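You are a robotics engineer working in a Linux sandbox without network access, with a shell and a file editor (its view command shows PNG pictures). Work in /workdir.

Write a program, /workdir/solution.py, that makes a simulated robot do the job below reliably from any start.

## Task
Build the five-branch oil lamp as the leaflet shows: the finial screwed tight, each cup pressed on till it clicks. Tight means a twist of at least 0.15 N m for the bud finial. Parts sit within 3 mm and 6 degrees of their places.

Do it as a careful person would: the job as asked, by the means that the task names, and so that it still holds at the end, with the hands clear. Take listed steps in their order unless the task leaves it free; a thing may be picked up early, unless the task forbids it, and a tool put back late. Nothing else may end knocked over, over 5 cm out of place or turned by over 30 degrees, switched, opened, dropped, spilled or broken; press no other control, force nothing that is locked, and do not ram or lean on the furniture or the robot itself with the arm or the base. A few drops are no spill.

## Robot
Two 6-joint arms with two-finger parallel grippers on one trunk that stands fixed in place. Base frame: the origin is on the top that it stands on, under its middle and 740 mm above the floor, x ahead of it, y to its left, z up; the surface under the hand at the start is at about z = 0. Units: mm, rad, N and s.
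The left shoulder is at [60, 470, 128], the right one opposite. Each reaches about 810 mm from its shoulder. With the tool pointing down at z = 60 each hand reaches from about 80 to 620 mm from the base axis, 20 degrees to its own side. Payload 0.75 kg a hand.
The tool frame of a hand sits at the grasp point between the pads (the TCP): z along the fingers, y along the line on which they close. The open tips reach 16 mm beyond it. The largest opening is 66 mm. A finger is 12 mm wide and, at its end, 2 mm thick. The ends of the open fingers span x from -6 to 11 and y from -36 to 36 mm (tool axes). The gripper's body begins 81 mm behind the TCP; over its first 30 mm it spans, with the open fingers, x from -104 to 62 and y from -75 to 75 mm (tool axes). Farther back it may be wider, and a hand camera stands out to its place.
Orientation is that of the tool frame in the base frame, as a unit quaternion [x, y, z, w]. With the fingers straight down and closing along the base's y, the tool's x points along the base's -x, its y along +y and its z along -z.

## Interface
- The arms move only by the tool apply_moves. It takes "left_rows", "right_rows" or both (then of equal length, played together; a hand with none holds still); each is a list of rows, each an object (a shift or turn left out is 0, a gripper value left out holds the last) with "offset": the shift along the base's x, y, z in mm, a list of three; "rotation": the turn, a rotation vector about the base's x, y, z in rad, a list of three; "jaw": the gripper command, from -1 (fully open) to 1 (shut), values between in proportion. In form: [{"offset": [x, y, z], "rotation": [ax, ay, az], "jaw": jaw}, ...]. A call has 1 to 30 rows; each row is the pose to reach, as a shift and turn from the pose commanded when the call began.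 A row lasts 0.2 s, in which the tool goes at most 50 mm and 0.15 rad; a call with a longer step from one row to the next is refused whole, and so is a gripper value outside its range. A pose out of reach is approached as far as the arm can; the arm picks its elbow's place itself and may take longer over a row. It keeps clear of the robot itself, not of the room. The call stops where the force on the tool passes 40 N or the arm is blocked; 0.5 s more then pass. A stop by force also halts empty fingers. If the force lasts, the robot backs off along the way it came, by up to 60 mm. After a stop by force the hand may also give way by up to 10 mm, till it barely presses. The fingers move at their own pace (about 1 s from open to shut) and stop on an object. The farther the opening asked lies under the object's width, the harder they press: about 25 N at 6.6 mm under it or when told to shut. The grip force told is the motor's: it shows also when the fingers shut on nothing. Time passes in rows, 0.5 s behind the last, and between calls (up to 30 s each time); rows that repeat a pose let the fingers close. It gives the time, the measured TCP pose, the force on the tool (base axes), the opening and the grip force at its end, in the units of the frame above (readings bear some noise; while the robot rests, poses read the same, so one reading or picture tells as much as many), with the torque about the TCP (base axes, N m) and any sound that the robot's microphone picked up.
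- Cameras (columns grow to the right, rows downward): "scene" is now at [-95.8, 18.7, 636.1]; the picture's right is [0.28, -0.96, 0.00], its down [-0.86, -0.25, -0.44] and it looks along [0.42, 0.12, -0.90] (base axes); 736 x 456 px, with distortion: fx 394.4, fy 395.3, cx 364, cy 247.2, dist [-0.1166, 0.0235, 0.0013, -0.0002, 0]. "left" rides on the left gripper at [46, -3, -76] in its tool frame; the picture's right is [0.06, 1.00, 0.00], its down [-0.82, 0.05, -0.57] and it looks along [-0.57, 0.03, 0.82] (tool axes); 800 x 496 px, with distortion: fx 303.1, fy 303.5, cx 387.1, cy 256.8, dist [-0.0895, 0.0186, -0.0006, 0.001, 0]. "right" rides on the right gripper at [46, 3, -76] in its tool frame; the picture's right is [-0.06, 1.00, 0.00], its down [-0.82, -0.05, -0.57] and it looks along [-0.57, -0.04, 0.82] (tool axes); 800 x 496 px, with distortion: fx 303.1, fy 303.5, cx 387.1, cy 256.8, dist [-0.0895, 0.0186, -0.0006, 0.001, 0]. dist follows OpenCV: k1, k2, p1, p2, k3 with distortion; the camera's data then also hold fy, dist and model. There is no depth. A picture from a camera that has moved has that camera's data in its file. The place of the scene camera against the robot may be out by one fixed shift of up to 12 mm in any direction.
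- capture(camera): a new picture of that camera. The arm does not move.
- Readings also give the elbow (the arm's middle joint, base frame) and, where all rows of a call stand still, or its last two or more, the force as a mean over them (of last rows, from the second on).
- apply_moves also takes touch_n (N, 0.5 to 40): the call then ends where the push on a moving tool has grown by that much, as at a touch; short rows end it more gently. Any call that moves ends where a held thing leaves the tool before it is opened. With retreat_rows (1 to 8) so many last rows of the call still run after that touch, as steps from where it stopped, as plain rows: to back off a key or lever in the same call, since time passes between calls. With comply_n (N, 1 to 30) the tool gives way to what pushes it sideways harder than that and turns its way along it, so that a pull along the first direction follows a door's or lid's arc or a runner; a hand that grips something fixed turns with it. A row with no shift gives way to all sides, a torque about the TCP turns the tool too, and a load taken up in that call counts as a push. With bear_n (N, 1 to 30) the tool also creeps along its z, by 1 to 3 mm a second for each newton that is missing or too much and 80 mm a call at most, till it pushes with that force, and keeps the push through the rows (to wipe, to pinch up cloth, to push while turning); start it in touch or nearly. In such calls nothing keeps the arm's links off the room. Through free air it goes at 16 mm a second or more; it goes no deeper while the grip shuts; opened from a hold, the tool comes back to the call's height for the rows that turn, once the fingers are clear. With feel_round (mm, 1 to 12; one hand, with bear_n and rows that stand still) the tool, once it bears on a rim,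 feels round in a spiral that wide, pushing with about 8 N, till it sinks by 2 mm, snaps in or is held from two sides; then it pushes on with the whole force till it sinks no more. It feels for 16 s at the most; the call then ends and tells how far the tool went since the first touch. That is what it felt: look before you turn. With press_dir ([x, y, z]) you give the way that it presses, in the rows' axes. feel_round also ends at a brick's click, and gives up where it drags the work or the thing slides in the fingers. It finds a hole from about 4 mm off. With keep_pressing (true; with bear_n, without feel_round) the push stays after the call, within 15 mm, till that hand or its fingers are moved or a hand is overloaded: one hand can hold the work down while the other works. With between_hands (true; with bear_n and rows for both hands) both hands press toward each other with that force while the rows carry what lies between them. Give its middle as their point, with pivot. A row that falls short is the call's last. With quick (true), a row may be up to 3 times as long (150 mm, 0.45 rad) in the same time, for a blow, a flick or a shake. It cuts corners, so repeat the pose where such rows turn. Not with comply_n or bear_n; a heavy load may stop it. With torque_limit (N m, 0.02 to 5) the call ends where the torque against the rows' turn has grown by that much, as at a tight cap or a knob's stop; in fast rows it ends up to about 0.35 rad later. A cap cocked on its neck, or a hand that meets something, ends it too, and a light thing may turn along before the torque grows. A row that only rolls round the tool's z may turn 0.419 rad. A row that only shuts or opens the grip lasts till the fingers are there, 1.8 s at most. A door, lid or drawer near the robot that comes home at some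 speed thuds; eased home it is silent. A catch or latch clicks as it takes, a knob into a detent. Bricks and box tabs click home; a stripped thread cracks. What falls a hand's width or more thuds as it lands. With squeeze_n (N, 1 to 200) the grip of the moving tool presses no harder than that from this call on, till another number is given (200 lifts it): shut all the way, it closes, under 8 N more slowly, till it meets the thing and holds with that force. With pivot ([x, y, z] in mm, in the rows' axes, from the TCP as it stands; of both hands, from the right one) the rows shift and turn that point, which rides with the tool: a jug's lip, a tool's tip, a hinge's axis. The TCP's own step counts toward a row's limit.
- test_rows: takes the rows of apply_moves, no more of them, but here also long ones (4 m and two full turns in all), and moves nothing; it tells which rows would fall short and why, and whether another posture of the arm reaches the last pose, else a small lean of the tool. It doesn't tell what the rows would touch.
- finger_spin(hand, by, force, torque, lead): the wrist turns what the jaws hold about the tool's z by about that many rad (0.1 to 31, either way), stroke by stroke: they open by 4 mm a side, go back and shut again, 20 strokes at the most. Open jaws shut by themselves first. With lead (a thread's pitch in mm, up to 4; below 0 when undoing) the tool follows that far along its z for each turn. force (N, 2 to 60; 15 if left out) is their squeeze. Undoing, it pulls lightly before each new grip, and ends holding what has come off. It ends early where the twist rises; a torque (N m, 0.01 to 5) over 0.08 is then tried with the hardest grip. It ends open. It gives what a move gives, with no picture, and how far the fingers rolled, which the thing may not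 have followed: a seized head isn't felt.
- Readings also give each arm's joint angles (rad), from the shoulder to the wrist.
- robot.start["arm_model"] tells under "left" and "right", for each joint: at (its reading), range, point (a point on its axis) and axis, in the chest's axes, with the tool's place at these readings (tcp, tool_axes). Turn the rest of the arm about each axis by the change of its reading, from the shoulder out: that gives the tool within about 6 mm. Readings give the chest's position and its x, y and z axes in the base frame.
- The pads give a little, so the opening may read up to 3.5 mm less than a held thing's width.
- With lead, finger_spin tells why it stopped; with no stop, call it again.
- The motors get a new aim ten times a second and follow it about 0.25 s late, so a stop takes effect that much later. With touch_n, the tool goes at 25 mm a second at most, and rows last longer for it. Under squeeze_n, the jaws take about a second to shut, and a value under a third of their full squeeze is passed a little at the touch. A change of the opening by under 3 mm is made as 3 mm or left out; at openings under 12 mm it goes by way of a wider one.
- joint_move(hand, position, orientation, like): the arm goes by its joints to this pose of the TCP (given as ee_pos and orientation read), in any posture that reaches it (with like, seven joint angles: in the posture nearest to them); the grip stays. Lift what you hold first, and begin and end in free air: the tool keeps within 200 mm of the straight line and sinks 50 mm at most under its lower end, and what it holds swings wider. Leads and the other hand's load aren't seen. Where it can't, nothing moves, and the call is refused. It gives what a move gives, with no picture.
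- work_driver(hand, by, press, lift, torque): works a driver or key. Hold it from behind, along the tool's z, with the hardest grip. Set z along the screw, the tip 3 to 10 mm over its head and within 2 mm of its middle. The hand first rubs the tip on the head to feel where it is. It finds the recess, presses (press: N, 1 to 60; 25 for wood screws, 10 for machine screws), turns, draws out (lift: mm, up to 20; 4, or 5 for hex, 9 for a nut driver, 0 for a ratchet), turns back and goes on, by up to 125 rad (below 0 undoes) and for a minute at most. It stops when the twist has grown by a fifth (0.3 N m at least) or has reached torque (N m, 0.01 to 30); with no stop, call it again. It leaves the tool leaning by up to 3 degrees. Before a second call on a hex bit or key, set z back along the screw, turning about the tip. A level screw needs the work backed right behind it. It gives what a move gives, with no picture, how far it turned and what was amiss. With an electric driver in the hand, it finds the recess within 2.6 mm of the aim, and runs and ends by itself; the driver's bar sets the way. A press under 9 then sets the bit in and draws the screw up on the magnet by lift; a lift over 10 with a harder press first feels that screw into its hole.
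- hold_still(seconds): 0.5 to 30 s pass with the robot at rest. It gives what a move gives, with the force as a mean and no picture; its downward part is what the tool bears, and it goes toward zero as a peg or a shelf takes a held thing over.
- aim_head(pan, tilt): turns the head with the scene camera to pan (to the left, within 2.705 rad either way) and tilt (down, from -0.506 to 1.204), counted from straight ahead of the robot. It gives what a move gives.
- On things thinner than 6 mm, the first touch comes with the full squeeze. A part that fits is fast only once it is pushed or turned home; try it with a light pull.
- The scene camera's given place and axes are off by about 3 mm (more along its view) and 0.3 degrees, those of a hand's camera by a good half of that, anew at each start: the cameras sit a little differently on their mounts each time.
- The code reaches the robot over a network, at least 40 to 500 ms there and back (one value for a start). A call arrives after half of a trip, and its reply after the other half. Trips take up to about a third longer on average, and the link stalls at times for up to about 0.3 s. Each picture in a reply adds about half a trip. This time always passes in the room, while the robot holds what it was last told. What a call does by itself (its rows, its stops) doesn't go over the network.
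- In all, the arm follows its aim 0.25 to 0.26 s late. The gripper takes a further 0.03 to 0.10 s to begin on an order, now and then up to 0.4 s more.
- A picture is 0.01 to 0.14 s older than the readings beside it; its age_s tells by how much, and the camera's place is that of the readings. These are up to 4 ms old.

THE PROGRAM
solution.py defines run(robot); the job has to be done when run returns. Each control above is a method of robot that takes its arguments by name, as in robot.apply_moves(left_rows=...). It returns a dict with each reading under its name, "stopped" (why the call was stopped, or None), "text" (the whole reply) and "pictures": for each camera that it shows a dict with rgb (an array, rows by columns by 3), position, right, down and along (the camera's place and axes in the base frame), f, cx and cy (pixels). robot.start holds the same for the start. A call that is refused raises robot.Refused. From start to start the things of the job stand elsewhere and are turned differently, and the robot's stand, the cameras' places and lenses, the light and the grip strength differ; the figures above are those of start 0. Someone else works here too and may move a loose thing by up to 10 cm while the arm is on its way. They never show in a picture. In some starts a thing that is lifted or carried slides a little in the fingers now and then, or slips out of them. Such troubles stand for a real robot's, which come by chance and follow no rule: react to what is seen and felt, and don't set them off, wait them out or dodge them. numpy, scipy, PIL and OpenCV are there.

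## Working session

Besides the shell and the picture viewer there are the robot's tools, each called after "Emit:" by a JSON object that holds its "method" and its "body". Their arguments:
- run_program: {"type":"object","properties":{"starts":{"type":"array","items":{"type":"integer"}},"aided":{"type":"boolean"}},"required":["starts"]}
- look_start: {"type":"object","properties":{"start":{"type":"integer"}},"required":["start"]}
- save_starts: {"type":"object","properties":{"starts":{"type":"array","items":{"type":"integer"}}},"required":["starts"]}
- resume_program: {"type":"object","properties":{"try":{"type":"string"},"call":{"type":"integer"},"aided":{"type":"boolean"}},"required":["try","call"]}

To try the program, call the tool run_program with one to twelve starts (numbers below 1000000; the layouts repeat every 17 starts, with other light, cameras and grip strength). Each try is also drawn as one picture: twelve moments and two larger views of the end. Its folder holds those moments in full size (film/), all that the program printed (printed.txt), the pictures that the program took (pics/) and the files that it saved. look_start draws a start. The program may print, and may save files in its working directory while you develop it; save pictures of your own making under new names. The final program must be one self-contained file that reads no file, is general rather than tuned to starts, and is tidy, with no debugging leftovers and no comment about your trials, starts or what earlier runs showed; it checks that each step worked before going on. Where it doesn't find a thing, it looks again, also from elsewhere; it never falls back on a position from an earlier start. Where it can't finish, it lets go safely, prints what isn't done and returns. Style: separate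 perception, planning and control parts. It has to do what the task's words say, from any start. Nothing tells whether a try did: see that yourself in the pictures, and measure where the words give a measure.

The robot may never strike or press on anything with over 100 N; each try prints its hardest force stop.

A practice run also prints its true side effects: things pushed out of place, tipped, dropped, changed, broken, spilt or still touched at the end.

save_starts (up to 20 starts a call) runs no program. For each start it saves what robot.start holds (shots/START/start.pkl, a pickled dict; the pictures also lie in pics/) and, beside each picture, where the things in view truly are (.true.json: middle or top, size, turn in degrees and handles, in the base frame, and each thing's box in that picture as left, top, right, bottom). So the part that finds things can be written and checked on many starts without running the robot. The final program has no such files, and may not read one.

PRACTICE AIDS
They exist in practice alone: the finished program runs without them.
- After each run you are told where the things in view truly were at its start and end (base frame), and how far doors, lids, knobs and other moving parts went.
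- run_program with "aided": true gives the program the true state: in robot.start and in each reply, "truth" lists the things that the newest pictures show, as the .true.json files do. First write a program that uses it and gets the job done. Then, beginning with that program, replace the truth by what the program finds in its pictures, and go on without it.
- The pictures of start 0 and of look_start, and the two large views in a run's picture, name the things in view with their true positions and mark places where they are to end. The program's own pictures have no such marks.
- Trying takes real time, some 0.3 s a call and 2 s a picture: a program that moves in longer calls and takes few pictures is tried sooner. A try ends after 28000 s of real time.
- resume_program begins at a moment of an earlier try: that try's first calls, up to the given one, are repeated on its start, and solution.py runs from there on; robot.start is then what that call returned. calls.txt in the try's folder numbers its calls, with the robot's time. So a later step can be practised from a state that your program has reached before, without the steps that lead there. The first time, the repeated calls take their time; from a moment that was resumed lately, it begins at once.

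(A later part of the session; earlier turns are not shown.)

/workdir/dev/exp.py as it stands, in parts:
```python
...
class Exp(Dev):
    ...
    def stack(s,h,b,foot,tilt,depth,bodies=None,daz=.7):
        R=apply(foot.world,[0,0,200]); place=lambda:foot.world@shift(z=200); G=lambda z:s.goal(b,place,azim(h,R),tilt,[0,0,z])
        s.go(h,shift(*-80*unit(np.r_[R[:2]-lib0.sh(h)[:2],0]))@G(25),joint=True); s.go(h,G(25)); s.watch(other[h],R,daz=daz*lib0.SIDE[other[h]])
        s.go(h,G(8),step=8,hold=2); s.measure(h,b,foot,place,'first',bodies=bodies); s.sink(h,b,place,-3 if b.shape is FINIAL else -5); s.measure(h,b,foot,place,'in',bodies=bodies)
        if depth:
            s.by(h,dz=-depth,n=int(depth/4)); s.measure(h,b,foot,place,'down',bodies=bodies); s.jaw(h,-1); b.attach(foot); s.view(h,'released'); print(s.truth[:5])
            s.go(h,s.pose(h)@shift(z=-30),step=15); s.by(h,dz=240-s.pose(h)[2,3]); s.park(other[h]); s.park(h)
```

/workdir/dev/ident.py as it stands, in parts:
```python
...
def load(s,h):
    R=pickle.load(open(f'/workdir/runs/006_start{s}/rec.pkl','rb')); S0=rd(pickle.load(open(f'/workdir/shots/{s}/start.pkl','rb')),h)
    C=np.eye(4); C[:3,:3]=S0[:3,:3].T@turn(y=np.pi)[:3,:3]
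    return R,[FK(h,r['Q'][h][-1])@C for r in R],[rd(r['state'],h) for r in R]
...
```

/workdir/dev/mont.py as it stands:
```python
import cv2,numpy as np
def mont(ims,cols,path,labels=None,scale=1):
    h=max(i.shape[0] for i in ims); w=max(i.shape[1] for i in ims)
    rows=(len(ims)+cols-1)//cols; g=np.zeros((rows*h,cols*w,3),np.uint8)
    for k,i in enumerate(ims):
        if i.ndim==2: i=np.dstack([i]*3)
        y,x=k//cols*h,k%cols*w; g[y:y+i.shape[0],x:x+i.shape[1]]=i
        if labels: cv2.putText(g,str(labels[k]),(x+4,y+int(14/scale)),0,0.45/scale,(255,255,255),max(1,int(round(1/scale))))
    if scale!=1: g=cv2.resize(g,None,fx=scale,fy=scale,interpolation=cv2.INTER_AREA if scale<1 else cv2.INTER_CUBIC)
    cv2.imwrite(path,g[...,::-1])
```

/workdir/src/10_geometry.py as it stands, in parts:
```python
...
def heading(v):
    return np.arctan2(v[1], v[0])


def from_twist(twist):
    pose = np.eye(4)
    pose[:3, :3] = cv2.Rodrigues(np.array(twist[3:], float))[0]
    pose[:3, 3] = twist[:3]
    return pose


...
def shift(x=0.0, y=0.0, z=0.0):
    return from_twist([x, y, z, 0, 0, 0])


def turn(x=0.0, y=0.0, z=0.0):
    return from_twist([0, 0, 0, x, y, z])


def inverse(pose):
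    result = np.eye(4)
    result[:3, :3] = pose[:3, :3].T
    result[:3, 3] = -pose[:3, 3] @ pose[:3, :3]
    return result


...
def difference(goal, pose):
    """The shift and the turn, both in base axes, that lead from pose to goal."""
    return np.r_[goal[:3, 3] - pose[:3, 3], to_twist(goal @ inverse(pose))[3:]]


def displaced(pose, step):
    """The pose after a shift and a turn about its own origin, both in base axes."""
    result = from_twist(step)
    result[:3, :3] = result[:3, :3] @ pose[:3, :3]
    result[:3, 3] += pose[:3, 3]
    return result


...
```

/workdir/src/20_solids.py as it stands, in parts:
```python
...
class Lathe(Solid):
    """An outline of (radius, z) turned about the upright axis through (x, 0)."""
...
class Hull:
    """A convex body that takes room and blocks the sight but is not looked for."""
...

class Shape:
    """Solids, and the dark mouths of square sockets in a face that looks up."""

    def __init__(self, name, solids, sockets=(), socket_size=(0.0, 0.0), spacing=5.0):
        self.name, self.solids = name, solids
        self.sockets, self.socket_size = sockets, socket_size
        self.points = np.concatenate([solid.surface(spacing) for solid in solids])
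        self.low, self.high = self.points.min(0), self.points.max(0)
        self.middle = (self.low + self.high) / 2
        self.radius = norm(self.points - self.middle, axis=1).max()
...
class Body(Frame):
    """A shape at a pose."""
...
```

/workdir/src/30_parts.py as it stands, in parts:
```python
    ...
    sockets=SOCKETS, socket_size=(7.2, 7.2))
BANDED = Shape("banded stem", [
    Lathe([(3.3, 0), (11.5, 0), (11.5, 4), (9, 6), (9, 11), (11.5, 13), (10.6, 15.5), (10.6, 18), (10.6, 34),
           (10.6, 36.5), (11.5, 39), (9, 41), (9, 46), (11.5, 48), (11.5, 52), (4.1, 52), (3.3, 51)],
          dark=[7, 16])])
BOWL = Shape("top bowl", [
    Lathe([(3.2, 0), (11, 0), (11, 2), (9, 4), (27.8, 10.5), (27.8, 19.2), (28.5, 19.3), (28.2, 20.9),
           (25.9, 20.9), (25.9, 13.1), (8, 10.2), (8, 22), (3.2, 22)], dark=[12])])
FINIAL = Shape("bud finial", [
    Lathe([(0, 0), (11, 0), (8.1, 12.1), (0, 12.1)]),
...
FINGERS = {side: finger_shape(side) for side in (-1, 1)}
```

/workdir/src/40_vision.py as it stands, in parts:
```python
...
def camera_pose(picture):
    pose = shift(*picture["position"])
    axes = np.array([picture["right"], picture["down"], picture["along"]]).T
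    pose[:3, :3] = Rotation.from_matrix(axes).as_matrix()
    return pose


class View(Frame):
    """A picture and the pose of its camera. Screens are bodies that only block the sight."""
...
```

```bash
cd /workdir && cat dev/core.py dev/lib0.py dev/arm1.py
```

```text
import glob,os,pickle,sys,time,json
sys.path.insert(0,'/workdir/dev')
for f in sorted(glob.glob('/workdir/src/*.py')): exec(compile(open(f).read(),f,'exec'))
from mont import mont
np.set_printoptions(precision=2,suppress=True,linewidth=170)
def overlay(view,outlines,k=2,box=None,flip=True):
    im=cv2.resize(view.rgb,None,fx=k,fy=k,interpolation=cv2.INTER_CUBIC)
    for o in outlines:
        if o.view is not view: continue
        ok=(abs(o.misses())<1)&(o.trust>0.08) if o.targets is not None else np.ones(len(o.points),bool)
        for u,g,kind in zip(o.pixels(),ok,o.kinds):
            cv2.circle(im,tuple(np.int32(((u+.5)*k-.5)*16)),18,[(0,255,255),(0,0,255),(0,255,0)][kind] if g else (255,0,0),-1,cv2.LINE_AA,4)
    if box is not None:
        x0,y0,x1,y1=np.int32(np.maximum(box,0)*k); im=im[y0:y1,x0:x1]
    return im[::-1,::-1] if flip else im
def zoom(view,outlines,pts,size=400,pad=12,flip=True):
    u=view.project(pts); u=np.clip(u,0,view.size); c=(u.min(0)+u.max(0))/2; r=(u.max(0)-u.min(0)).max()/2+pad
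    k=size/(2*r); im=cv2.warpAffine(view.rgb,np.array([[k,0,size/2-k*c[0]],[0,k,size/2-k*c[1]]]),(size,size),flags=cv2.INTER_CUBIC)
    for o in outlines:
        if o.view is not view: continue
        ok=(abs(o.misses())<1)&(o.trust>0.08) if o.targets is not None else np.ones(len(o.points),bool)
        for p,g,kind in zip(o.pixels(),ok,o.kinds):
            cv2.circle(im,tuple(np.int32(((p-c)*k+size/2)*16)),16,[(0,255,255),(0,0,255),(0,255,0)][kind] if g else (255,0,0),-1,cv2.LINE_AA,4)
    return np.ascontiguousarray(im[::-1,::-1]) if flip else im
import numpy as np, time, pickle, cv2
from scipy.spatial.transform import Rotation as Rot
np.set_printoptions(precision=2,suppress=True,linewidth=170)
SIDE={'left':-1,'right':1}
def rx(a): c,s=np.cos(a),np.sin(a); return np.array([[1,0,0],[0,c,-s],[0,s,c]])
def ry(a): c,s=np.cos(a),np.sin(a); return np.array([[c,0,s],[0,1,0],[-s,0,c]])
def rz(a): c,s=np.cos(a),np.sin(a); return np.array([[c,-s,0],[s,c,0],[0,0,1]])
def rv(w): return Rot.from_rotvec(w).as_matrix()
def lg(R): return Rot.from_matrix(R).as_rotvec()
L1=np.hypot(300,59.55); A1=np.arctan2(59.55,300); L2=300.; L3=199.7
def sh(h): return np.array([60.,-470*SIDE[h],128])
def fk(h,q):
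    s=SIDE[h]; R0=rz(s*q[0]); e=sh(h)+R0@ry(q[1]+A1)@[0,0,L1]
    R2=R0@ry(q[1]+q[2]); w=e+R2[:,2]*L2
    R=R2@rz(s*q[3])@ry(q[4])@rz(s*q[5])
    return w+R[:,2]*L3,R
def ik(h,p,R):
    s=SIDE[h]; w=p-R[:,2]*L3-sh(h); a=np.arctan2(w[1],w[0]); r=np.hypot(*w[:2]); d=np.linalg.norm(w)
    if d>L1+L2: return None
    b=np.arccos((d*d-L1*L1-L2*L2)/(2*L1*L2))
    u=np.arctan2(r,w[2])-np.arctan2(L2*np.sin(b),L1+L2*np.cos(b))
    M=(rz(a)@ry(u+b)).T@R
    return np.array([s*a,u-A1,b+A1,s*np.arctan2(M[1,2],M[0,2]),np.arccos(np.clip(M[2,2],-1,1)),s*np.arctan2(M[2,1],-M[2,0])])
def tool(az,tilt=0,roll=0):
    "az: heading that the camera looks to; tilt: fingers lean toward it"
    return rz(az)@ry(np.pi-tilt)@rz(roll)
def azim(h,p): d=np.asarray(p)[:2]-sh(h)[:2]; return np.arctan2(d[1],d[0])
class Dev:
    def __init__(s,robot):
        s.r=robot; s.last=robot.start; s.log=[]; s.truth=robot.start.get('truth')
        s.cmd={h:s.pose(h) for h in SIDE}
    def pose(s,h): return np.array(s.last[h+'_ee_pos'],float),Rot.from_quat(s.last[h+'_orientation']).as_matrix()
    def q(s,h): return np.delete(s.last[h+'_joint angles'],2)
    def rows(s,h,rows,**k):
        r=s.r.apply_moves(**{h+'_rows':rows},**k); s.last=r
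        if r['stopped'] or not r['text'].startswith('clock'): print('!!',r['stopped'],r['text'].split('clock')[0])
        ex=r['text'].split('head pan, tilt')[1].split('\n')[1:]
        if ex: print('++',ex)
        return r
    def move(s,h,p,R=None,jaw=None,step=30,hold=0,**k):
        p0,R0=s.cmd[h]; R=R0 if R is None else R; p=np.array(p,float); d=p-p0; w=lg(R@R0.T)
        n=int(max(np.linalg.norm(d)/step,np.linalg.norm(w)/0.14))+1
        if n+hold>30:
            s.move(h,p0+d/2,rv(w/2)@R0,jaw,step); return s.move(h,p,R,jaw,step,hold,**k)
        rows=[dict(offset=list(d*min(1,(i+1)/n)),rotation=list(w*min(1,(i+1)/n))) for i in range(n+hold)]
        if jaw is not None: rows[0]['jaw']=jaw
        r=s.rows(h,rows,**k); s.cmd[h]=(p,R); return r
    def cap(s,c,tag=''):
        r=s.r.capture(camera=c); p=r['pictures'][c]
        s.log.append(dict(tag=tag,cam=c,pic=p,state={k:v for k,v in s.last.items() if k not in('pictures','text')},truth=r.get('truth')))
        return r
    def save(s): pickle.dump(s.log,open('log.pkl','wb'))
from core import *
from scipy.optimize import least_squares
import lib0
from models0 import M,BR
from cal1 import shapes,NAME
NAME=dict(NAME); NAME['scroll branch']='branch'
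def FK(h,q):
    p,R=lib0.fk(h,q);T=shift(*p);T[:3,:3]=R;return T
def IK(h,T): return lib0.ik(h,T[:3,3],T[:3,:3])
def ok(q): return q is not None and -1.7<q[1]<1.2 and .42<q[2]<2.9 and abs(q[3])<2.9 and .2<q[4]<2.1 and abs(q[5])<3
def tool(p,az,tilt=0,roll=0): return shift(*p)@turn(z=az)@turn(y=np.pi-tilt)@turn(z=roll)
azim=lib0.azim
def truth_bodies(tr,S):
    B=[]
    for t in tr:
        n=NAME.get(t['name'])
        if n is None: continue
        if n=='branch':
            if t['tilt']!=15: continue
            T=shift(*t['centre'])@turn(z=np.radians(t['yaw']))@turn(y=np.radians(15))@shift(-36,0,-11)
        else: T=shift(*t['centre'][:2],t['foot_top_z'][0])@turn(z=np.radians(t['yaw']))
        B.append(Body(S[n],T))
    return B
class Dev:
    def __init__(s,robot,off=None):
        s.r=robot; s.last=robot.start; s.log=[]
        if 'left_ee_pos' not in s.last: s.last=robot.hold_still(seconds=.5)
        s.off=off or {'right':np.radians([1.18,.64,-.57,-3.36,.77,.14]),'left':np.radians([-2.08,-.76,.76,5.53,-.6,1.94])}
        s.aim={h:s.read(h) for h in s.off}
    def read(s,h):
        T=shift(*s.last[h+'_ee_pos']);T[:3,:3]=Rotation.from_quat(s.last[h+'_orientation']).as_matrix();return T
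    def q(s,h): return IK(h,s.read(h))
    def pose(s,h): return FK(h,s.q(h)+s.off[h])
    def solve(s,h,T):
        q=IK(h,T); return None if q is None else q-s.off[h]
    def note(s,r):
        s.last=r
        if r['stopped'] or not r['text'].startswith('clock'): print('!!',r['stopped'],r['text'].split('clock')[0])
        ex=[l for l in r['text'].split('\n') if not l.startswith(('clock','left_','right_','chest','head','left j','right j','truth','stops so far'))]
        if ex: print('++',[e[:400] for e in ex])
        return r
    def play(s,h,poses,jaw=None,**k):
        for i in range(0,len(poses),30):
            rows=[]
            for T in poses[i:i+30]:
                d=difference(T,s.aim[h]); rows.append(dict(offset=list(d[:3]),rotation=list(d[3:])))
            if jaw is not None: rows[0]['jaw']=jaw
            r=s.note(s.r.apply_moves(**{h+'_rows':rows},**k)); s.aim[h]=T
            if 'now the measured' in r['text']: s.aim[h]=s.read(h)
            if r['stopped']: break
        return r
    def go(s,h,T,jaw=None,step=35,hold=0,joint=False,**k):
        q=s.solve(h,T); assert ok(q),(h,q); G=FK(h,q); d=difference(G,s.aim[h]); q0=IK(h,s.aim[h])
        n=int(max(norm(d[:3])/step,norm(d[3:])/.12))+1
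        if joint:
            n=max(int(n*1.3),int(abs(q-q0).sum()/.14))+1; P=[FK(h,q0+(q-q0)*(i+1)/n) for i in range(n)]
        else: P=[displaced(s.aim[h],d*(i+1)/n) for i in range(n)]
        return s.play(h,P+[G]*hold,jaw,**k)
    def settle(s,h,T,tol=.4,n=5,gain=1,say=False):
        G=FK(h,s.solve(h,T))
        for i in range(n+1):
            e=difference(G,s.read(h))
            if say: print('  settle',e*[1,1,1,1000,1000,1000])
            if norm(e[:3])<tol or i==n: break
            s.play(h,[displaced(s.aim[h],e*gain)])
    def jaw(s,h,j,**k): return s.play(h,[s.aim[h]],j,**k)
    def cap(s,c,tag=''):
        r=s.r.capture(camera=c); p=r['pictures'][c]
        s.log.append(dict(tag=tag,cam=c,pic=p,state={k:v for k,v in s.last.items() if k not in('pictures','text','truth')},truth=r.get('truth')))
        s.truth=r.get('truth'); return r
    def save(s): pickle.dump(s.log,open('log.pkl','wb'))
```

```bash
cd /workdir && cat dev/exp.py; cat dev/top.py dev/col.py; ls shots shots/0 shots/0/pics; cat shots/0/pics/*scene*.true.json | head -80
```

```text
from arm1 import *
S=dict(foot=FOOT,bulb=BULB,hub=HUB,banded=BANDED,bowl=BOWL,finial=FINIAL,cup=CUP,branch=BRANCH)
other={'left':'right','right':'left'}
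K=np.array([1,1,1,57.3,57.3,57.3])
class Exp(Dev):
    def __init__(s,robot):
        super().__init__(robot); s.hand={h:Frame(s.pose(h)) for h in other}; s.ims=[]
    def note(s,r):
        super().note(r)
        for h in other: s.hand[h].pose=s.pose(h)
        return r
    def save(s):
        super().save()
        for i in range(0,len(s.ims),20): mont([a for a,b in s.ims[i:i+20]],4,f'z{i//20}.png',[b for a,b in s.ims[i:i+20]])
    def park(s,h): p=[300,-300*lib0.SIDE[h],270]; s.go(h,tool(p,azim(h,p)),joint=True)
    def view(s,h,tag=''):
        p=s.cap(h,tag)['pictures'][h]; v=View(p,s.pose(h)@inverse(s.read(h))@camera_pose(p))
        v.screens=[Body(FINGERS[k],s.pose(g)@shift(0,k*s.last[g+'_opening']/2,0)) for k in(-1,1) for g in other]
        return v
    def find(s,n,near): return min([b for b in truth_bodies(s.truth,S) if b.shape is S[n]],key=lambda b:norm(b.middle[:2]-near[:2]))
    def watch(s,h,P,back=170,tilt=.75,daz=0): s.go(h,tool(P,azim(h,P)+daz,tilt)@shift(46/89*(back-89),0,-76/89*(back-89)),joint=True,hold=2)
    def f(s,h): return np.array(s.last[h+'_wrist_force'])
    def trim(s,h,T,point=(0,0,0),tol=.35,n=8,ztol=1.5):
        for i in range(n+1):
            e=apply(T,point)-apply(s.pose(h),point); print('   trim',e,end='')
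            if norm(e[:2])<tol and abs(e[2])<ztol or i==n: break
            s.play(h,[shift(*.7*e)@s.aim[h]]*2)
        print()
    def by(s,h,dx=0,dy=0,dz=0,n=3,hold=1,**k): return s.play(h,[shift(*np.array([dx,dy,dz])*min(1,(i+1)/n))@s.aim[h] for i in range(n+hold)],**k)
    def pick(s,h,n,near,G,pre=70,**k):
        "G(body)->tool pose"
        b=Body(S[n],shift(*near)); s.go(h,shift(z=pre+60)@G(b),joint=True,jaw=-1)
        s.view(h,'above'); b=s.find(n,near)
        for i in range(3):
            s.go(h,shift(z=pre)@G(b),joint=True); s.go(h,shift(z=6)@G(b),step=15,hold=2); v=s.view(h,'at'); c=s.find(n,b.middle)
            if norm(c.middle-b.middle)<5: break
            print('moved'); s.by(h,dz=pre); b=c
        f=Fit([v],[b],[(b,b.doubt(2.5,[.01,.01,.02]))]).solve(); print('pick',n,f.support(),difference(b.pose,c.pose)*K)
        s.go(h,G(b),step=4); s.trim(h,G(b),tol=.7); s.jaw(h,1,**k); print('opening',s.last[h+'_opening'],s.last[h+'_gripper_force']); b.attach(s.hand[h]); s.by(h,dz=70,n=6)
        v=s.view(h,'held'); o=b.pose; f=Fit([v],[b],[(b,b.doubt(1.5,.03))]).solve(); print('held',f.support(),to_twist(inverse(o)@b.pose)*K); s.ims.append((zoom(v,f.outlines,b.points),'held'))
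        return b
    def measure(s,h,b,base,place,tag='',both=True,bodies=None):
        V=[s.view(g,tag) for g in ((h,other[h]) if both else (h,))]; B=[b]+(bodies or [base])
        U=[(base,base.doubt(2,[.015,.015,.01])),(b,b.doubt(.7,.02))]+[(v,v.doubt(2,.008)) for v in V[1:]]
        for v in V[1:]: Fit([v],B,U[2:]).solve()
        f=Fit(V,B,U).solve(); e=to_twist(inverse(place())@b.world); W=b.world; P=place()
        print(tag,'rel',(W[:3,3]-P[:3,3]),'axis',(W[:2,2])*57.3,'base',base.world[:3,3],base.world[:2,2]*57.3,'sup',[round(f.support(x,v)[0],2) for v in V for x in (b,base)],'F',s.f(h))
        for v in V: s.ims.append((zoom(v,f.outlines,np.r_[b.points,P[None,:3,3]-[0,0,15]]),tag))
        return W[:3,3]-P[:3,3]
    def goal(s,b,place,az,tilt,off):
        T=tool([0,0,0],az,tilt)@b.pose; w=np.cross(T[:3,2],UP); T=turn(*w)@T; T[:3,3]=place()[:3,3]+off; return T@inverse(b.pose)
    def sink(s,h,b,place,until=-5,off=(0,0),n=16):
        for i in range(n):
            e=place()[:3,3]+[*off,0]-b.world[:3,3]; print('   sink',-e,s.f(h))
            if -e[2]<until: return True
            lat=norm(e[:2]); dz=-2 if -e[2]>2+2*lat or lat<.5 else 0
            s.by(h,*(.7*e[:2] if -e[2]>-.7 else (0,0)),dz,n=1,hold=1)
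    def stack(s,h,b,foot,tilt,depth,bodies=None,daz=.7):
        R=apply(foot.world,[0,0,200]); place=lambda:foot.world@shift(z=200); G=lambda z:s.goal(b,place,azim(h,R),tilt,[0,0,z])
        s.go(h,shift(*-80*unit(np.r_[R[:2]-lib0.sh(h)[:2],0]))@G(25),joint=True); s.go(h,G(25)); s.watch(other[h],R,daz=daz*lib0.SIDE[other[h]])
        s.go(h,G(8),step=8,hold=2); s.measure(h,b,foot,place,'first',bodies=bodies); s.sink(h,b,place,-3 if b.shape is FINIAL else -5); s.measure(h,b,foot,place,'in',bodies=bodies)
        if depth:
            s.by(h,dz=-depth,n=int(depth/4)); s.measure(h,b,foot,place,'down',bodies=bodies); s.jaw(h,-1); b.attach(foot); s.view(h,'released'); print(s.truth[:5])
            s.go(h,s.pose(h)@shift(z=-30),step=15); s.by(h,dz=240-s.pose(h)[2,3]); s.park(other[h]); s.park(h)
from arm1 import *
def top(v,k=4,z=0):
    X,Y=np.meshgrid(np.arange(900,-200,-k),np.arange(950,-950,-k),indexing='ij'); P=np.dstack([X,Y,0*X+z]); u=v.project(P)
    im=sample(v.rgb,u[...,0],u[...,1]); im[~v.shows(P,0)]=0
    for x in range(-200,900,200): im[(900-x)//k-1,::4]=255
    for y in range(-800,900,200): im[::4,(950-y)//k]=255
    return im
if __name__=='__main__':
    ims=[]
    for s in range(16):
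        st=pickle.load(open(f'/workdir/shots/{s}/start.pkl','rb')); p=st['pictures']['scene']; ims.append(top(View(p,camera_pose(p))))
        print(s,st['head pan, tilt'],st['left_ee_pos'],st['right_ee_pos'],st['left_joint angles'],st['right_joint angles'])
    mont(ims,4,'/workdir/tmp/a.png',list(range(16)))
from arm1 import *
ims=[]
def feat(rgb):
    f=np.log(cv2.GaussianBlur(np.float32(rgb),(0,0),.7)+8); return f[...,0]-f[...,2],f[...,0]-f[...,1],f[...,1]-f[...,2]
def cm(x,a,b): return cv2.applyColorMap(np.uint8(np.clip((x-a)/(b-a),0,1)*255),cv2.COLORMAP_TURBO)[...,::-1]
for s in (2,8,12,15):
    st=pickle.load(open(f'/workdir/shots/{s}/start.pkl','rb')); p=st['pictures']['scene']; v=View(p,camera_pose(p)); u=np.int32(v.project(np.array([350,230,0])))
    c=np.s_[max(u[1]-65,0):u[1]+65,u[0]-130:u[0]+130]; a,b,g=feat(v.rgb)
    ims+=[v.rgb[c],cm(b,-.4,.6)[c],cm(g,0,1)[c]]
print({k:v for k,v in st['pictures']['left'].items() if k!='rgb'})
mont(ims,3,'/workdir/tmp/a.png',scale=2.3)
shots:
0
1
10
11
12
13
14
15
16
2
3
4
5
6
7
8
9

shots/0:
pics
start.pkl

shots/0/pics:
000_left.json
000_left.png
000_left.true.json
000_right.json
000_right.png
000_right.true.json
000_scene.json
000_scene.png
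000_scene.true.json
{"time_s": 0.0, "things": [{"name": "lamp foot", "centre": [287.0, -30.0, 100.0], "size": [124.0, 124.0, 200.0], "yaw": -93.0, "tilt": 0, "foot_top_z": [0.0, 200.0], "box": [414, 146, 482, 249]}, {"name": "bulb stem", "centre": [203.0, 330.0, 22.0], "size": [36.0, 36.0, 44.0], "yaw": -90.0, "tilt": 0, "foot_top_z": [0.0, 44.0], "box": [237, 188, 258, 214]}, {"name": "five-hole hub", "centre": [394.0, 115.0, 16.0], "size": [62.0, 62.0, 31.0], "yaw": -73.0, "tilt": 0, "foot_top_z": [0.0, 31.0], "box": [372, 140, 404, 169]}, {"name": "banded stem", "centre": [106.0, -297.0, 26.0], "size": [23.0, 23.0, 52.0], "yaw": -85.0, "tilt": 0, "foot_top_z": [0.0, 52.0], "box": [576, 339, 607, 361]}, {"name": "top bowl", "centre": [342.0, -176.0, 11.0], "size": [57.0, 57.0, 22.0], "yaw": -34.0, "tilt": 0, "foot_top_z": [0.0, 22.0], "box": [516, 197, 547, 226]}, {"name": "scroll branch", "centre": [257.0, 140.0, 14.0], "size": [82.0, 22.0, 46.0], "yaw": -173.0, "tilt": 15, "foot_top_z": [-19.0, 46.0], "box": [346, 185, 362, 225]}, {"name": "scroll branch", "centre": [404.0, 241.0, 14.0], "size": [82.0, 22.0, 46.0], "yaw": -80.0, "tilt": 15, "foot_top_z": [-19.0, 46.0], "box": [308, 128, 351, 141]}, {"name": "scroll branch", "centre": [162.0, -110.0, 14.0], "size": [82.0, 22.0, 46.0], "yaw": -97.0, "tilt": 15, "foot_top_z": [-19.0, 46.0], "box": [455, 276, 508, 303]}, {"name": "scroll branch", "centre": [249.0, 521.0, 14.0], "size": [82.0, 22.0, 46.0], "yaw": -104.0, "tilt": 15, "foot_top_z": [-19.0, 46.0], "box": [155, 149, 189, 174]}, {"name": "scroll branch", "centre": [158.0, 133.0, 14.0], "size": [82.0, 22.0, 46.0], "yaw": 159.0, "tilt": 15, "foot_top_z": [-19.0, 46.0], "box": [323, 234, 359, 272]}, {"name": "bud finial", "centre": [307.0, 70.0, 26.0], "size": [26.0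, 26.0, 52.0], "yaw": -68.0, "tilt": 0, "foot_top_z": [0.0, 52.0], "box": [392, 181, 407, 202]}, {"name": "wick cup", "centre": [410.0, -33.0, 13.0], "size": [43.0, 43.0, 26.0], "yaw": 110.0, "tilt": 0, "foot_top_z": [0.0, 26.0], "box": [452, 152, 475, 174]}, {"name": "wick cup", "centre": [477.0, -286.0, 13.0], "size": [43.0, 43.0, 26.0], "yaw": 50.0, "tilt": 0, "foot_top_z": [0.0, 26.0], "box": [580, 158, 603, 180]}, {"name": "wick cup", "centre": [483.0, -374.0, 13.0], "size": [43.0, 43.0, 26.0], "yaw": -47.0, "tilt": 0, "foot_top_z": [0.0, 26.0], "box": [621, 167, 644, 189]}, {"name": "wick cup", "centre": [259.0, -301.0, 13.0], "size": [43.0, 43.0, 26.0], "yaw": 100.0, "tilt": 0, "foot_top_z": [0.0, 26.0], "box": [583, 254, 609, 279]}, {"name": "wick cup", "centre": [222.0, -173.0, 13.0], "size": [43.0, 43.0, 26.0], "yaw": 32.0, "tilt": 0, "foot_top_z": [0.0, 26.0], "box": [511, 254, 537, 279]}]}
```

View /workdir/start0/pics/000_scene.png

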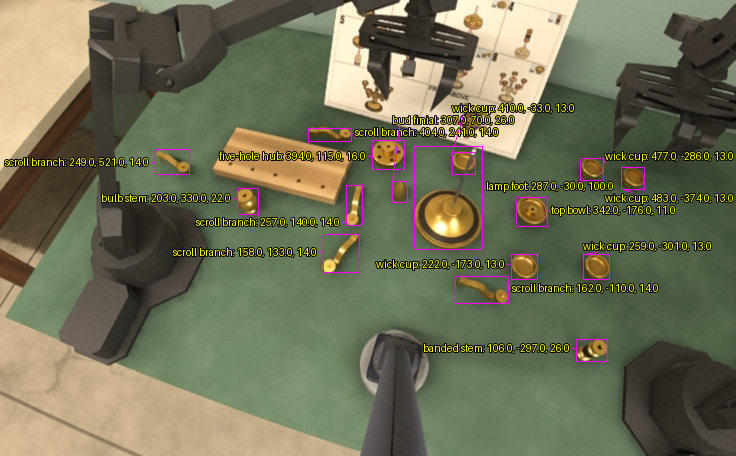

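```bash
cd /workdir && cat solution.py; cat dev/mont.py; ls runs/021_start0 runs/021_start0/pics | head -30; cat runs/021_start0/printed.txt | head -50
```

```text
import sys; sys.path.insert(0,'/workdir/dev')
from arm1 import *
def run(robot):
    d=Dev(robot); rec=[]
    try: main(d,rec)
    finally: pickle.dump(rec,open('rec.pkl','wb'))
def main(d,rec):
    for h in ('left','right'):
        T=tool([330,-350*lib0.SIDE[h],290],.4*lib0.SIDE[h])
        r=d.note(d.r.joint_move(hand=h,position=list(T[:3,3]),orientation=list(Rotation.from_matrix(T[:3,:3]).as_quat()))); print(r['text'][:700]); d.aim[h]=T
        print((IK(h,T)-d.q(h))*1000)
    h='right'; r=d.play(h,[shift(z=k)@d.aim[h] for k in (4,8,12,16)],touch_n=.5); print(r['text'][:300])
    H=('left','right'); q={h:IK(h,d.aim[h]) for h in H}
    def play(kind,Q):
        kw={h+'_rows':[dict(offset=list(e[:3]),rotation=list(e[3:])) for e in [difference(FK(h,x),d.aim[h]) for x in Q[h]]] for h in H}
        d.note(d.r.apply_moves(**kw))
        for h in H: q[h]=Q[h][-1]; d.aim[h]=FK(h,q[h])
        rec.append(dict(kind=kind,aim={h:q[h] for h in H},q={h:d.q(h) for h in H},state={k:v for k,v in d.last.items() if k not in('pictures','text','truth')}))
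    def to(kind,G,hold=0,step=.075):
        n=int(max(abs(G[h]-q[h]).sum() for h in H)/step)+1
        P={h:[q[h]+(G[h]-q[h])*min(1,(i+1)/n) for i in range(n+hold)] for h in H}
        for i in range(0,n+hold,30): play(kind if i+30>=n+hold else 'way',{h:P[h][i:i+30] for h in H})
    for r,z,tilt in ((300,290,0),(480,240,0),(540,120,.5),(260,100,0)):
        a=.1
        G={h:IK(h,tool(lib0.sh(h)*[1,1,0]+[r*np.cos(a),r*np.sin(a)*lib0.SIDE[h],z],a*lib0.SIDE[h],tilt)) for h in H}
        if z<250:
            for h in H: G[h][0]=-.5
            to('way',{h:np.r_[-.5,q[h][1:]] for h in H})
        to(('at',r,z,tilt),G)
        for name,s in (('+',[1,1,1,1,1,1]),('-',[-1,-1,-1,-1,-1,-1]),('+-',[1,1,-1,1,1,1]),('-+',[-1,-1,1,-1,-1,-1])):
            s=np.array(s)*[.02,.06,.03,.02,.02,.02]
            play(name,{h:[G[h]-s*k for k in (.5,1,1,1,.75,.5,.25,0)] for h in H})
        s=np.array([.008,.032,-.016,.008,.008,0])
        play('dither',{h:[G[h]+s*k for k in np.repeat([1,-.85,.72,-.62,.55,-.48,.42,-.35,.25,0],2)] for h in H})
        if z>200:
            for k in (-2.4,-1.2,0,1.2,2.4,0):
                to(('roll',k),{h:G[h]+[0,0,0,0,0,k] for h in H},step=.4)
import cv2,numpy as np
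def mont(ims,cols,path,labels=None,scale=1):
    h=max(i.shape[0] for i in ims); w=max(i.shape[1] for i in ims)
    rows=(len(ims)+cols-1)//cols; g=np.zeros((rows*h,cols*w,3),np.uint8)
    for k,i in enumerate(ims):
        if i.ndim==2: i=np.dstack([i]*3)
        y,x=k//cols*h,k%cols*w; g[y:y+i.shape[0],x:x+i.shape[1]]=i
        if labels: cv2.putText(g,str(labels[k]),(x+4,y+int(14/scale)),0,0.45/scale,(255,255,255),max(1,int(round(1/scale))))
    if scale!=1: g=cv2.resize(g,None,fx=scale,fy=scale,interpolation=cv2.INTER_AREA if scale<1 else cv2.INTER_CUBIC)
    cv2.imwrite(path,g[...,::-1])
runs/021_start0:
calls.txt
film
film.png
pics
printed.txt
rec.pkl
solution.py

runs/021_start0/pics:
000_left.json
000_left.png
000_right.json
000_right.png
000_scene.json
000_scene.png
clock: 1.6
left_ee_pos: [334.7, 346.5, 281.7]
left_orientation: [0.197, 0.98, 0.004, -0.011]
left_wrist_force: [9.3, -3.7, 3.5]
left_wrist_torque: [0.0, -0.18, 0.03]
left_opening: 66.1
left_gripper_force: 0.0
left_joint angles: [0.424, -0.164, 0.0, 1.576, -0.002, 1.754, 0.028]
left_elbow: [69.0, 466.0, 434.0]
right_ee_pos: [333.4, -251.9, 243.8]
right_orientation: [-0.001, 1.0, -0.002, -0.003]
right_wrist_force: [0.2, -0.3, -0.5]
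right_wrist_torque: [-0.09, -0.01, -0.01]
right_opening: 66.1
right_gripper_force: 0.1
right_joint angles: [0.672, -0.026, 0.0, 1.55, 0.002, 1.625, 0.67]
right_elbow: [100.2, -438.0, 429.9]
chest position: [-0.0, -0.1, 127.8]
chest axes: [[1.0, 0.0001, 0.0], [-0.000
[ -6.18 -29.18   1.42   2.92   4.52  -8.93]
clock: 2.9
left_ee_pos: [334.4, 347.8, 281.2]
left_orientation: [0.196, 0.981, 0.003, -0.012]
left_wrist_force: [6.3, -4.6, 2.1]
left_wrist_torque: [-0.04, -0.26, 0.03]
left_opening: 66.1
left_gripper_force: 0.0
left_joint angles: [0.421, -0.166, 0.0, 1.58, -0.002, 1.754, 0.024]
left_elbow: [68.0, 466.0, 434.0]
right_ee_pos: [335.2, -346.7, 281.5]
right_orientation: [-0.198, 0.98, -0.002, -0.011]
right_wrist_force: [9.3, 4.7, 3.9]
right_wrist_torque: [0.09, -0.28, -0.05]
right_opening: 66.1
right_gripper_force: 0.1
right_joint angles: [0.421, -0.164, 0.0, 1.576, 0.0, 1.752, 0.023]
right_elbow: [69.0, -465.9, 434.1]
chest position: [-0.0, -0.1, 127.8]
chest axes: [[1.0, 0.0, 0.0], [0.0, 1.0, 
[ -2.38 -29.72   1.31  -0.94   6.06  -3.83]
!! stopped in row 2 (right hand): the force on the tool changed by as much as was asked; the commanded pose now lies on the row's line, as far along as the tool got 
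++ ["stopped in row 2 (right hand): the force on the tool changed by as much as was asked; the commanded pose now lies on the row's line, as far along as the tool got"]
clock: 3.9
left_ee_pos: [334.3, 347.9, 281.3]
left_orientation: [0.196, 0.981, 0.003, -0.012]
left_wrist_force: [-2.7, 0.8, -1.3]
left_wrist_torque: [-0.03, -0.09, 0.0]
left_opening: 66.1
left_gripper_force: 0.0
left_joint angles: [0.421, -0.168, 0.0, 1.58, -0.002, 1.754, 0.024]
```

```bash
cd /workdir && python - <<'E'
import pickle
st=pickle.load(open('shots/3/start.pkl','rb'))
for k,v in st.items():
    if k not in('pictures','text','arm_model'): print(k,v)
print({k:v for k,v in st['pictures']['left'].items() if k!='rgb'})
print(st['arm_model']['left'] if len(str(st['arm_model']['left']))<1500 else str(st['arm_model']['left'])[:1500])
import numpy as np
for s in range(17):
    st=pickle.load(open(f'shots/{s}/start.pkl','rb')); print(s,st['left_ee_pos'],st['right_ee_pos'],st['left_joint angles'][0::6],st['right_joint angles'][0::6],st['head pan, tilt'],st['chest position'])
E
```

```text
stopped None
clock 0.0
left_ee_pos [315.1, 162.2, 248.8]
left_orientation [0.0, 1.0, 0.004, -0.004]
left_wrist_force [0.4, -0.4, 0.1]
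left_wrist_torque [-0.07, -0.02, -0.01]
left_opening 66.1
left_gripper_force 0.0
left_joint angles [0.88, 0.15, 0.0, 1.311, 0.0, 1.693, 0.878]
left_elbow [125.9, 389.7, 416.1]
right_ee_pos [326.4, -137.5, 219.2]
right_orientation [-0.001, 1.0, -0.004, -0.003]
right_wrist_force [0.7, 0.1, -0.3]
right_wrist_torque [-0.04, 0.01, 0.0]
right_opening 66.1
right_gripper_force 0.1
right_joint angles [0.895, 0.237, 0.0, 1.29, 0.002, 1.627, 0.894]
right_elbow [140.1, -369.9, 406.1]
chest position [-0.0, -0.1, 128.0]
chest axes [[1.0, 0.0004, 0.0], [-0.0004, 1.0, 0.0], [0.0, 0.0, 1.0]]
head pan, tilt [0.012, 1.023]
{'position': array([268.6, 158.5, 325.2]), 'right': array([-0.0603,  0.9981,  0.0096]), 'down': array([0.821 , 0.0441, 0.5692]), 'along': array([ 0.5677,  0.0422, -0.8221]), 'f': 303.1, 'cx': 387.1, 'cy': 256.8, 'fy': 303.5, 'dist': array([-0.0895,  0.0186, -0.0006,  0.001 ,  0.    ]), 'model': 'radial', 'age_s': 0.041}
{'at': [0.87877, 0.1508, 0.0, 1.30987, -0.00052, 1.69245, 0.87808], 'range': [[-3.05433, 3.05433], [-1.81514, 1.22173], [0.0, 0.0], [0.03491, 3.10669], [-3.05433, 3.05433], [-1.8326, 2.19911], [-3.05433, 3.05433]], 'point': [[60.0, 470.0, -48.0], [60.0, 470.0, 0.0], [60.0, 470.0, 0.0], [126.3, 390.0, 287.7], [253.2, 236.9, 309.7], [316.6, 160.4, 320.6], [315.9, 161.3, 215.9]], 'axis': [[0.0, 0.0, -1.0], [0.77, 0.6381, 0.0], [0.0, 0.0, 0.0], [0.77, 0.6381, 0.0], [-0.6342, 0.7653, -0.1099], [0.7699, 0.6381, 0.0005], [0.0069, -0.0092, 0.9999]], 'slides': [False, False, False, False, False, False, False], 'tcp': [315.3, 162.2, 120.9], 'tool_axes': [[-1.0, -0.0001, 0.0061], [-0.0001, 1.0, 0.0092], [-0.0061, 0.0092, -0.9999]]}
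0 [345.7, 79.2, 217.1] [333.5, -251.9, 243.8] [0.941, 0.939] [0.672, 0.668] [0.284, 1.121] [-0.0, -0.1, 127.8]
1 [325.6, 263.4, 297.7] [347.8, -68.2, 217.6] [0.661, 0.661] [0.949, 0.948] [0.25, 1.063] [0.0, -0.0, 128.1]
2 [344.2, 81.7, 217.2] [351.0, -227.8, 219.4] [0.937, 0.935] [0.695, 0.691] [0.054, 0.979] [-0.0, -0.1, 128.0]
3 [315.1, 162.2, 248.8] [326.4, -137.5, 219.2] [0.88, 0.878] [0.895, 0.894] [0.012, 1.023] [-0.0, -0.1, 128.0]
4 [288.6, 37.6, 266.4] [336.6, -320.9, 300.1] [1.086, 1.084] [0.492, 0.49] [0.106, 1.107] [-0.1, 0.0, 128.2]
5 [287.1, 45.5, 268.3] [418.8, -356.3, 240.2] [1.08, 1.08] [0.305, 0.302] [-0.014, 1.086] [0.0, -0.1, 128.1]
6 [344.6, 81.9, 217.7] [377.2, -344.1, 219.8] [0.937, 0.935] [0.377, 0.374] [0.213, 1.014] [0.0, -0.0, 128.3]
7 [395.7, 470.2, 204.1] [332.0, -362.7, 304.1] [0.002, -0.003] [0.375, 0.374] [-0.054, 1.121] [0.0, 0.0, 127.8]
8 [372.6, 191.1, 219.2] [330.3, -127.9, 255.7] [0.728, 0.728] [0.901, 0.901] [0.093, 1.026] [-0.2, -0.2, 128.0]
9 [396.3, 470.7, 242.8] [281.0, -348.6, 247.2] [-0.002, -0.003] [0.503, 0.501] [-0.25, 1.075] [0.1, -0.1, 128.0]
10 [371.1, 314.7, 243.5] [287.5, -40.2, 260.1] [0.464, 0.463] [1.084, 1.084] [0.375, 1.079] [0.1, 0.1, 128.0]
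11 [342.8, 89.7, 237.8] [321.4, -149.8, 269.2] [0.93, 0.929] [0.887, 0.883] [0.052, 0.953] [0.1, 0.1, 127.9]
12 [356.6, 219.2, 219.0] [335.6, -114.3, 218.3] [0.702, 0.702] [0.913, 0.916] [0.202, 0.913] [-0.1, 0.1, 128.0]
13 [304.0, 183.0, 299.3] [347.7, -66.9, 216.3] [0.866, 0.866] [0.951, 0.948] [0.042, 1.098] [0.1, 0.2, 128.1]
14 [332.3, 122.5, 218.3] [301.1, -187.3, 302.3] [0.906, 0.904] [0.864, 0.86] [-0.12, 0.944] [-0.0, -0.0, 128.0]
15 [323.8, 143.9, 219.7] [376.5, -183.0, 218.3] [0.89, 0.89] [0.737, 0.735] [0.007, 1.009] [-0.0, 0.1, 127.9]
16 [333.1, 121.8, 269.2] [265.8, -115.0, 218.9] [0.906, 0.906] [1.045, 1.044] [0.122, 1.026] [-0.0, -0.0, 128.1]
```

```bash
cd /workdir && cat > src/15_kinematics.py <<'E'
class Linkage:
    """One arm. Its joints: waist, shoulder, elbow, forearm roll, wrist pitch, wrist roll."""

    UPPER_ARM, CROOK = np.hypot(300.0, 59.55), np.arctan2(59.55, 300.0)
    FOREARM, HAND = 300.0, 199.7
    LOWEST = np.array([-2.3, -1.3, 0.56, -2.4, 0.25, -2.92])
    HIGHEST = np.array([2.3, 1.15, 2.75, 2.4, 2.1, 2.92])

    def __init__(self, shoulder):
        self.shoulder = np.array(shoulder, float)

    def frames(self, joints):
        """The poses of upper arm, forearm and tool; each has its z along the link."""
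        waist, shoulder, elbow, twist, pitch, roll = joints
        upper = from_twist([*self.shoulder, 0, 0, waist]) @ turn(y=shoulder + self.CROOK)
        fore = upper @ from_twist([0, 0, self.UPPER_ARM, 0, elbow - self.CROOK, 0])
        wrist = fore @ from_twist([0, 0, self.FOREARM, 0, 0, twist]) @ turn(y=pitch)
        return upper, fore, wrist @ from_twist([0, 0, self.HAND, 0, 0, roll])

    def pose(self, joints):
        return self.frames(joints)[2]

    def joints(self, poses):
        """Joint angles for one tool pose or a stack of them; out of reach the arm is straight."""
        x, y, z = np.moveaxis(poses[..., :3, 3] - self.HAND * poses[..., :3, 2] - self.shoulder, -1, 0)
        a, b = self.UPPER_ARM, self.FOREARM
        bend = np.arccos(np.clip((x * x + y * y + z * z - a * a - b * b) / (2 * a * b), -1, 1))
        upper = np.arctan2(np.hypot(x, y), z) - np.arctan2(b * np.sin(bend), a + b * np.cos(bend))
        waist, fore = np.arctan2(y, x), upper + bend
        along = np.stack([np.sin(fore) * np.cos(waist), np.sin(fore) * np.sin(waist), np.cos(fore)], -1)
        across = np.stack([-np.sin(waist), np.cos(waist), 0 * waist], -1)
        wrist = np.stack([np.cross(across, along), across, along], -2) @ poses[..., :3, :3]
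        return np.stack([waist, upper - self.CROOK, bend + self.CROOK,
                         np.arctan2(wrist[..., 1, 2], wrist[..., 0, 2]), np.arccos(np.clip(wrist[..., 2, 2], -1, 1)),
                         np.arctan2(wrist[..., 2, 1], -wrist[..., 2, 0])], -1)

    def leeway(self, joints):
        """How far the nearest joint is from its limit; the hand's bracket must pass the forearm."""
        bracket = np.maximum(2.5 - abs(joints[..., 5]), 1.75 - joints[..., 4])
        return np.minimum(np.minimum(joints - self.LOWEST, self.HIGHEST - joints).min(-1), bracket)

    def bearing(self, point):
        return heading(point - self.shoulder)

    def posture(self, bearing, distance, height, pitch=0.0, sway=0.0, roll=0.0):
        """Joint angles that put the tool, pointing about downward, so far from the shoulder."""
        return self.joints(from_twist([*self.shoulder[:2], height, 0, 0, bearing]) @ shift(x=distance)
                           @ turn(y=np.pi - pitch) @ turn(x=sway) @ turn(z=roll))
E
python - <<'E'
import re
s=open('/workdir/src/30_parts.py').read()
a=s.index('BANDED = '); b=s.index('FINIAL = ')
s=s[:a]+'''BANDED = Shape("banded stem", [
    Lathe([(3.3, 0), (11.5, 0), (11.5, 4), (9, 6), (9, 11), (11.5, 13), (9, 15.5), (10.8, 18), (10.8, 34),
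           (9, 36.5), (11.5, 39), (9, 41), (9, 46), (11.5, 48), (11.5, 52), (4.1, 52), (3.3, 51)],
          dark=[7, 16])])
BOWL = Shape("top bowl", [
    Lathe([(3.2, 0), (12.9, 0), (12.9, 3.3), (27.9, 11), (27.9, 19.6), (28.5, 19.7), (28.2, 21.3),
           (25.9, 21.3), (25.9, 13.5), (8, 10.5), (8, 22), (3.2, 22)], dark=[11])])
'''+s[b:]
s+='''PALM = Shape("hand", [
    block((-22, 28), (-78, 78), (-110, -78)), block((-35, 32), (-20, 20), (-135, -85)),
    block((28, 62), (-12, 12), (-95, -72)), block((-115, -35), (-25, 25), (-145, -97)),
    block((-30, 30), (-30, 30), (-230, -135))], spacing=12)
UPPER_ARM = Shape("upper arm", [block((-80, 30), (-35, 35), (0, 330))], spacing=20)
FOREARM = Shape("forearm", [block((-30, 30), (-35, 35), (-30, 300))], spacing=20)
ARM_BASE = Shape("arm base", [Lathe([(0, 0), (110, 0), (110, 14), (80, 14), (80, 90), (55, 160), (0, 160)])],
                 spacing=12)
MAST = Shape("mast", [Lathe([(0, 0), (58, 0), (58, 115), (0, 115)]),
                      Hull((-35, 35, -35, 35, 110), (-140, -60, -35, 35, 520))], spacing=12)
SHOULDERS = {"left": (60.0, 470.0, 128.0), "right": (60.0, -470.0, 128.0)}
OPEN = 66.0
'''
open('/workdir/src/30_parts.py','w').write(s)
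s=open('/workdir/src/20_solids.py').read()
s=s.replace('''class Shape:
''','''def block(x, y, z):
    return Hull(*[(*x, *y, level) for level in z])


class Shape:
''')
open('/workdir/src/20_solids.py','w').write(s)
E
cat > src/70_control.py <<'E'
# ======================================================================================
# Control, part 1: driving one soft arm
# ======================================================================================


class Setback(Exception):
    """A step did not go as meant; it may be tried again after a fresh look."""


class Arm:
    """Keeps track of one arm and leads it so that the tool, not just the command, arrives."""

    ROW_SHIFT, ROW_TURN, MOST_ROWS = 40.0, 0.135, 30
    BREAKAWAY = 0.0008  # the joint motion that is worth taking up the whole of a joint's friction for

    def __init__(self, robot, name):
        self.robot, self.name = robot, name
        self.linkage = Linkage(SHOULDERS[name])
        self.offsets = np.zeros(6)  # true less measured joint angles
        self.hand = Body(PALM, np.eye(4))
        self.read(robot.start)
        self.aim = self.measured + self.sag(self.joints)
        self.given_mount = inverse(self.pose) @ camera_pose(robot.start["pictures"][name])
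        self.mount = self.given_mount

    @property
    def joints(self):
        return self.measured + self.offsets

    @property
    def pose(self):
        return self.hand.pose

    @property
    def lag(self):
        """How far each joint's command lies beyond what merely bears the arm's weight."""
        return self.aim - self.sag(self.joints) - self.measured

    def levers(self, joints):
        upper = self.linkage.UPPER_ARM * np.sin(joints[1] + self.linkage.CROOK)
        fore = self.linkage.FOREARM * np.sin(joints[1] + joints[2])
        return upper + fore, fore

    def sag(self, joints):
        shoulder, elbow = self.levers(joints)
        return np.array([0, -4.5e-5 * shoulder, -1.9e-5 * elbow, 0, 0, 0])

    def friction(self, joints):
        """The lag that each joint can be trusted to bear without moving."""
        return 0.00075 * np.array([3, 5 + 0.033 * self.levers(joints)[0], 7, 3, 3, 3])

    def locate(self, measured_pose):
        self.measured = self.linkage.joints(measured_pose)
        self.hand.pose = self.linkage.pose(self.joints)

    def read(self, reply):
        position, orientation, self.opening, force, torque = (
            reply[f"{self.name}_{key}"] for key in ("ee_pos", "orientation", "opening", "wrist_force", "wrist_torque"))
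        self.force, self.torque = np.array(force, float), np.array(torque, float)
        self.heard = " ".join(line for line in reply["text"].splitlines() if line.startswith("heard"))
        self.locate(from_twist([*position, *Rotation.from_quat(orientation).as_rotvec()]))

    def bodies(self):
        upper, fore, tool = self.linkage.frames(self.joints)
        return [Body(UPPER_ARM, upper), Body(FOREARM, fore), Body(PALM, tool)] + [
            Body(shape, tool @ shift(y=side * self.opening / 2)) for side, shape in FINGERS.items()]

    def send(self, aims, opening=None):
        for first in range(0, len(aims), self.MOST_ROWS):
            chunk, begin = aims[first:first + self.MOST_ROWS], self.linkage.pose(self.aim)
            steps = [difference(self.linkage.pose(aim), begin).tolist() for aim in chunk]
            rows = [{"offset": step[:3], "rotation": step[3:]} for step in steps]
            if opening is not None:
                rows[0]["jaw"] = float(np.clip(1 - 2 * opening / OPEN, -1, 1))
            reply = self.robot.apply_moves(**{f"{self.name}_rows": rows})
            self.read(reply)
            self.aim = chunk[-1]
            if reply["stopped"]:
                self.aim = self.aim - self.lag
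                raise Setback(reply["stopped"])

    def follow(self, path, opening=None, touching=False):
        """Leads the joints along the path; the command runs ahead by what sag and friction take."""
        lag, before, aims = self.lag, self.joints, []
        for joints in path:
            friction = self.friction(joints)
            lag = np.clip(lag + friction * (joints - before) / self.BREAKAWAY,
                          np.minimum(lag, -friction), np.maximum(lag, friction))
            aims.append(joints - self.offsets + self.sag(joints) + lag)
            before = joints
        self.send(self.in_rows(aims), opening)
        if not touching:
            self.aim = self.aim - self.excess()

    def in_rows(self, aims):
        """Splits those steps between commands that are too long for one row."""
        rows = [self.aim]
        for aim in aims:
            step = difference(self.linkage.pose(aim), self.linkage.pose(rows[-1]))
            count = int(max(norm(step[:3]) / 48, norm(step[3:]) / 0.146)) + 1
            rows.extend(np.linspace(rows[-1], aim, count + 1)[1:])
        return rows[1:]

    def excess(self):
        """The part of the lag that friction does not account for."""
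        friction = self.friction(self.joints)
        return self.lag - np.clip(self.lag, -friction, friction)

    def swing(self, goal, opening=None):
        """Moves straight in joint space, easing in and out."""
        probes = [self.linkage.pose(joints) for joints in np.linspace(self.joints, goal, 9)]
        steps = np.array([difference(after, before) for before, after in zip(probes, probes[1:])])
        rows = 8 * max(norm(steps[:, :3], axis=1).max() / self.ROW_SHIFT,
                       norm(steps[:, 3:], axis=1).max() / self.ROW_TURN)
        shares = np.cumsum([0.5] + [1] * int(max(rows - 0.3, 0)) + [0.6, 0.2, 0])
        self.follow(self.joints + np.outer(shares / shares[-1], goal - self.joints), opening)

    def glide(self, goal, pace=15.0, **how):
        """Moves the tool on a straight line, by so many mm a row."""
        step = difference(goal, self.pose)
        if norm(step[3:]) < 0.005:
            step[3:] = 0
        count = int(max(norm(step[:3]) / pace, norm(step[3:]) / self.ROW_TURN)) + 1
        shares = np.minimum(np.arange(1, count + 2) / count, 1)
        self.follow(self.linkage.joints(np.array([displaced(self.pose, share * step) for share in shares])), **how)

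    def look(self):
        picture = self.robot.capture(camera=self.name)["pictures"][self.name]
        self.locate(camera_pose(picture) @ inverse(self.given_mount))
        view = View(picture, self.pose @ self.mount)
        view.screens = self.bodies()[3:]
        return view
E
cat > solution.py <<'E'
import sys; sys.path.insert(0,'/workdir/dev')
from core import *
def run(robot):
    A={h:Arm(robot,h) for h in SHOULDERS}
    for a in A.values():
        a.swing(a.joints-[0,.13,0,0,0,0]); a.swing(a.linkage.posture(0,250,290)); print(a.pose[:3,3],a.lag*1000)
    rng=np.random.default_rng(0)
    for h,b,r,z,tilt in (('right',.5,480,260,0),('left',-.3,560,240,.5),('right',0,330,100,0)):
        a=A[h]; q=a.linkage.posture(b,r,z,tilt); G=a.linkage.pose(q); a.swing(q); print('==== swing',difference(G,a.pose)*[1,1,1,1e3,1e3,1e3])
        for br in (.0008,.002,1):
            Arm.BREAKAWAY=br
            for k in range(5):
                T=shift(*rng.normal(size=3)*[1,4,15,1,4][k])@G; print(br,'d',difference(T,a.pose)[:3],end=' -> ')
                for i in range(5):
                    a.glide(T); e=difference(T,a.pose); print('%.2f/%.2f'%(norm(e[:2]),e[2]),end=' ')
                print('rot',round(norm(e[3:])*1e3,1))
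        Arm.BREAKAWAY=.0008
        for relax in (0,.5,1):
            a.glide(shift(10,10,20)@G); a.glide(G); P=a.pose; a.send([a.aim-relax*a.lag]); print('relax',relax,difference(a.pose,P)[:3],end=' ')
            for t in (1,2,5):
                a.read(robot.hold_still(seconds=t)); print(difference(a.pose,P)[:3],end=' ')
            print()
        a.glide(shift(0,0,10)@G)
        for i in range(10):
            T=shift(z=10-2*i)@G; a.glide(T); print('sink',difference(T,a.pose)[:3],a.force)
        a.swing(a.linkage.posture(0,250,290))
E
python - <<'E'
import sys; sys.path.insert(0,'/workdir/dev')
from core import *
st=pickle.load(open('/workdir/shots/3/start.pkl','rb'))
class R: start=st
a=Arm(R,'left'); print(a.joints,a.pose,a.mount, a.linkage.posture(0,250,290), a.linkage.posture(0,480,280))
E
```

```text
[-0.88  0.15  1.31 -0.    1.69 -0.88] [[ -1.     0.    -0.01 315.1 ]
 [ -0.     1.     0.01 162.2 ]
 [  0.01   0.01  -1.   248.8 ]
 [  0.     0.     0.     1.  ]] [[  0.06  -0.82  -0.57  47.11]
 [  1.     0.05   0.04  -3.09]
 [ -0.    -0.58   0.82 -76.05]
 [  0.     0.     0.     1.  ]] [ 0.   -0.34  1.71  0.    1.77  0.  ] [0.   0.56 0.57 0.   2.01 0.  ]
```

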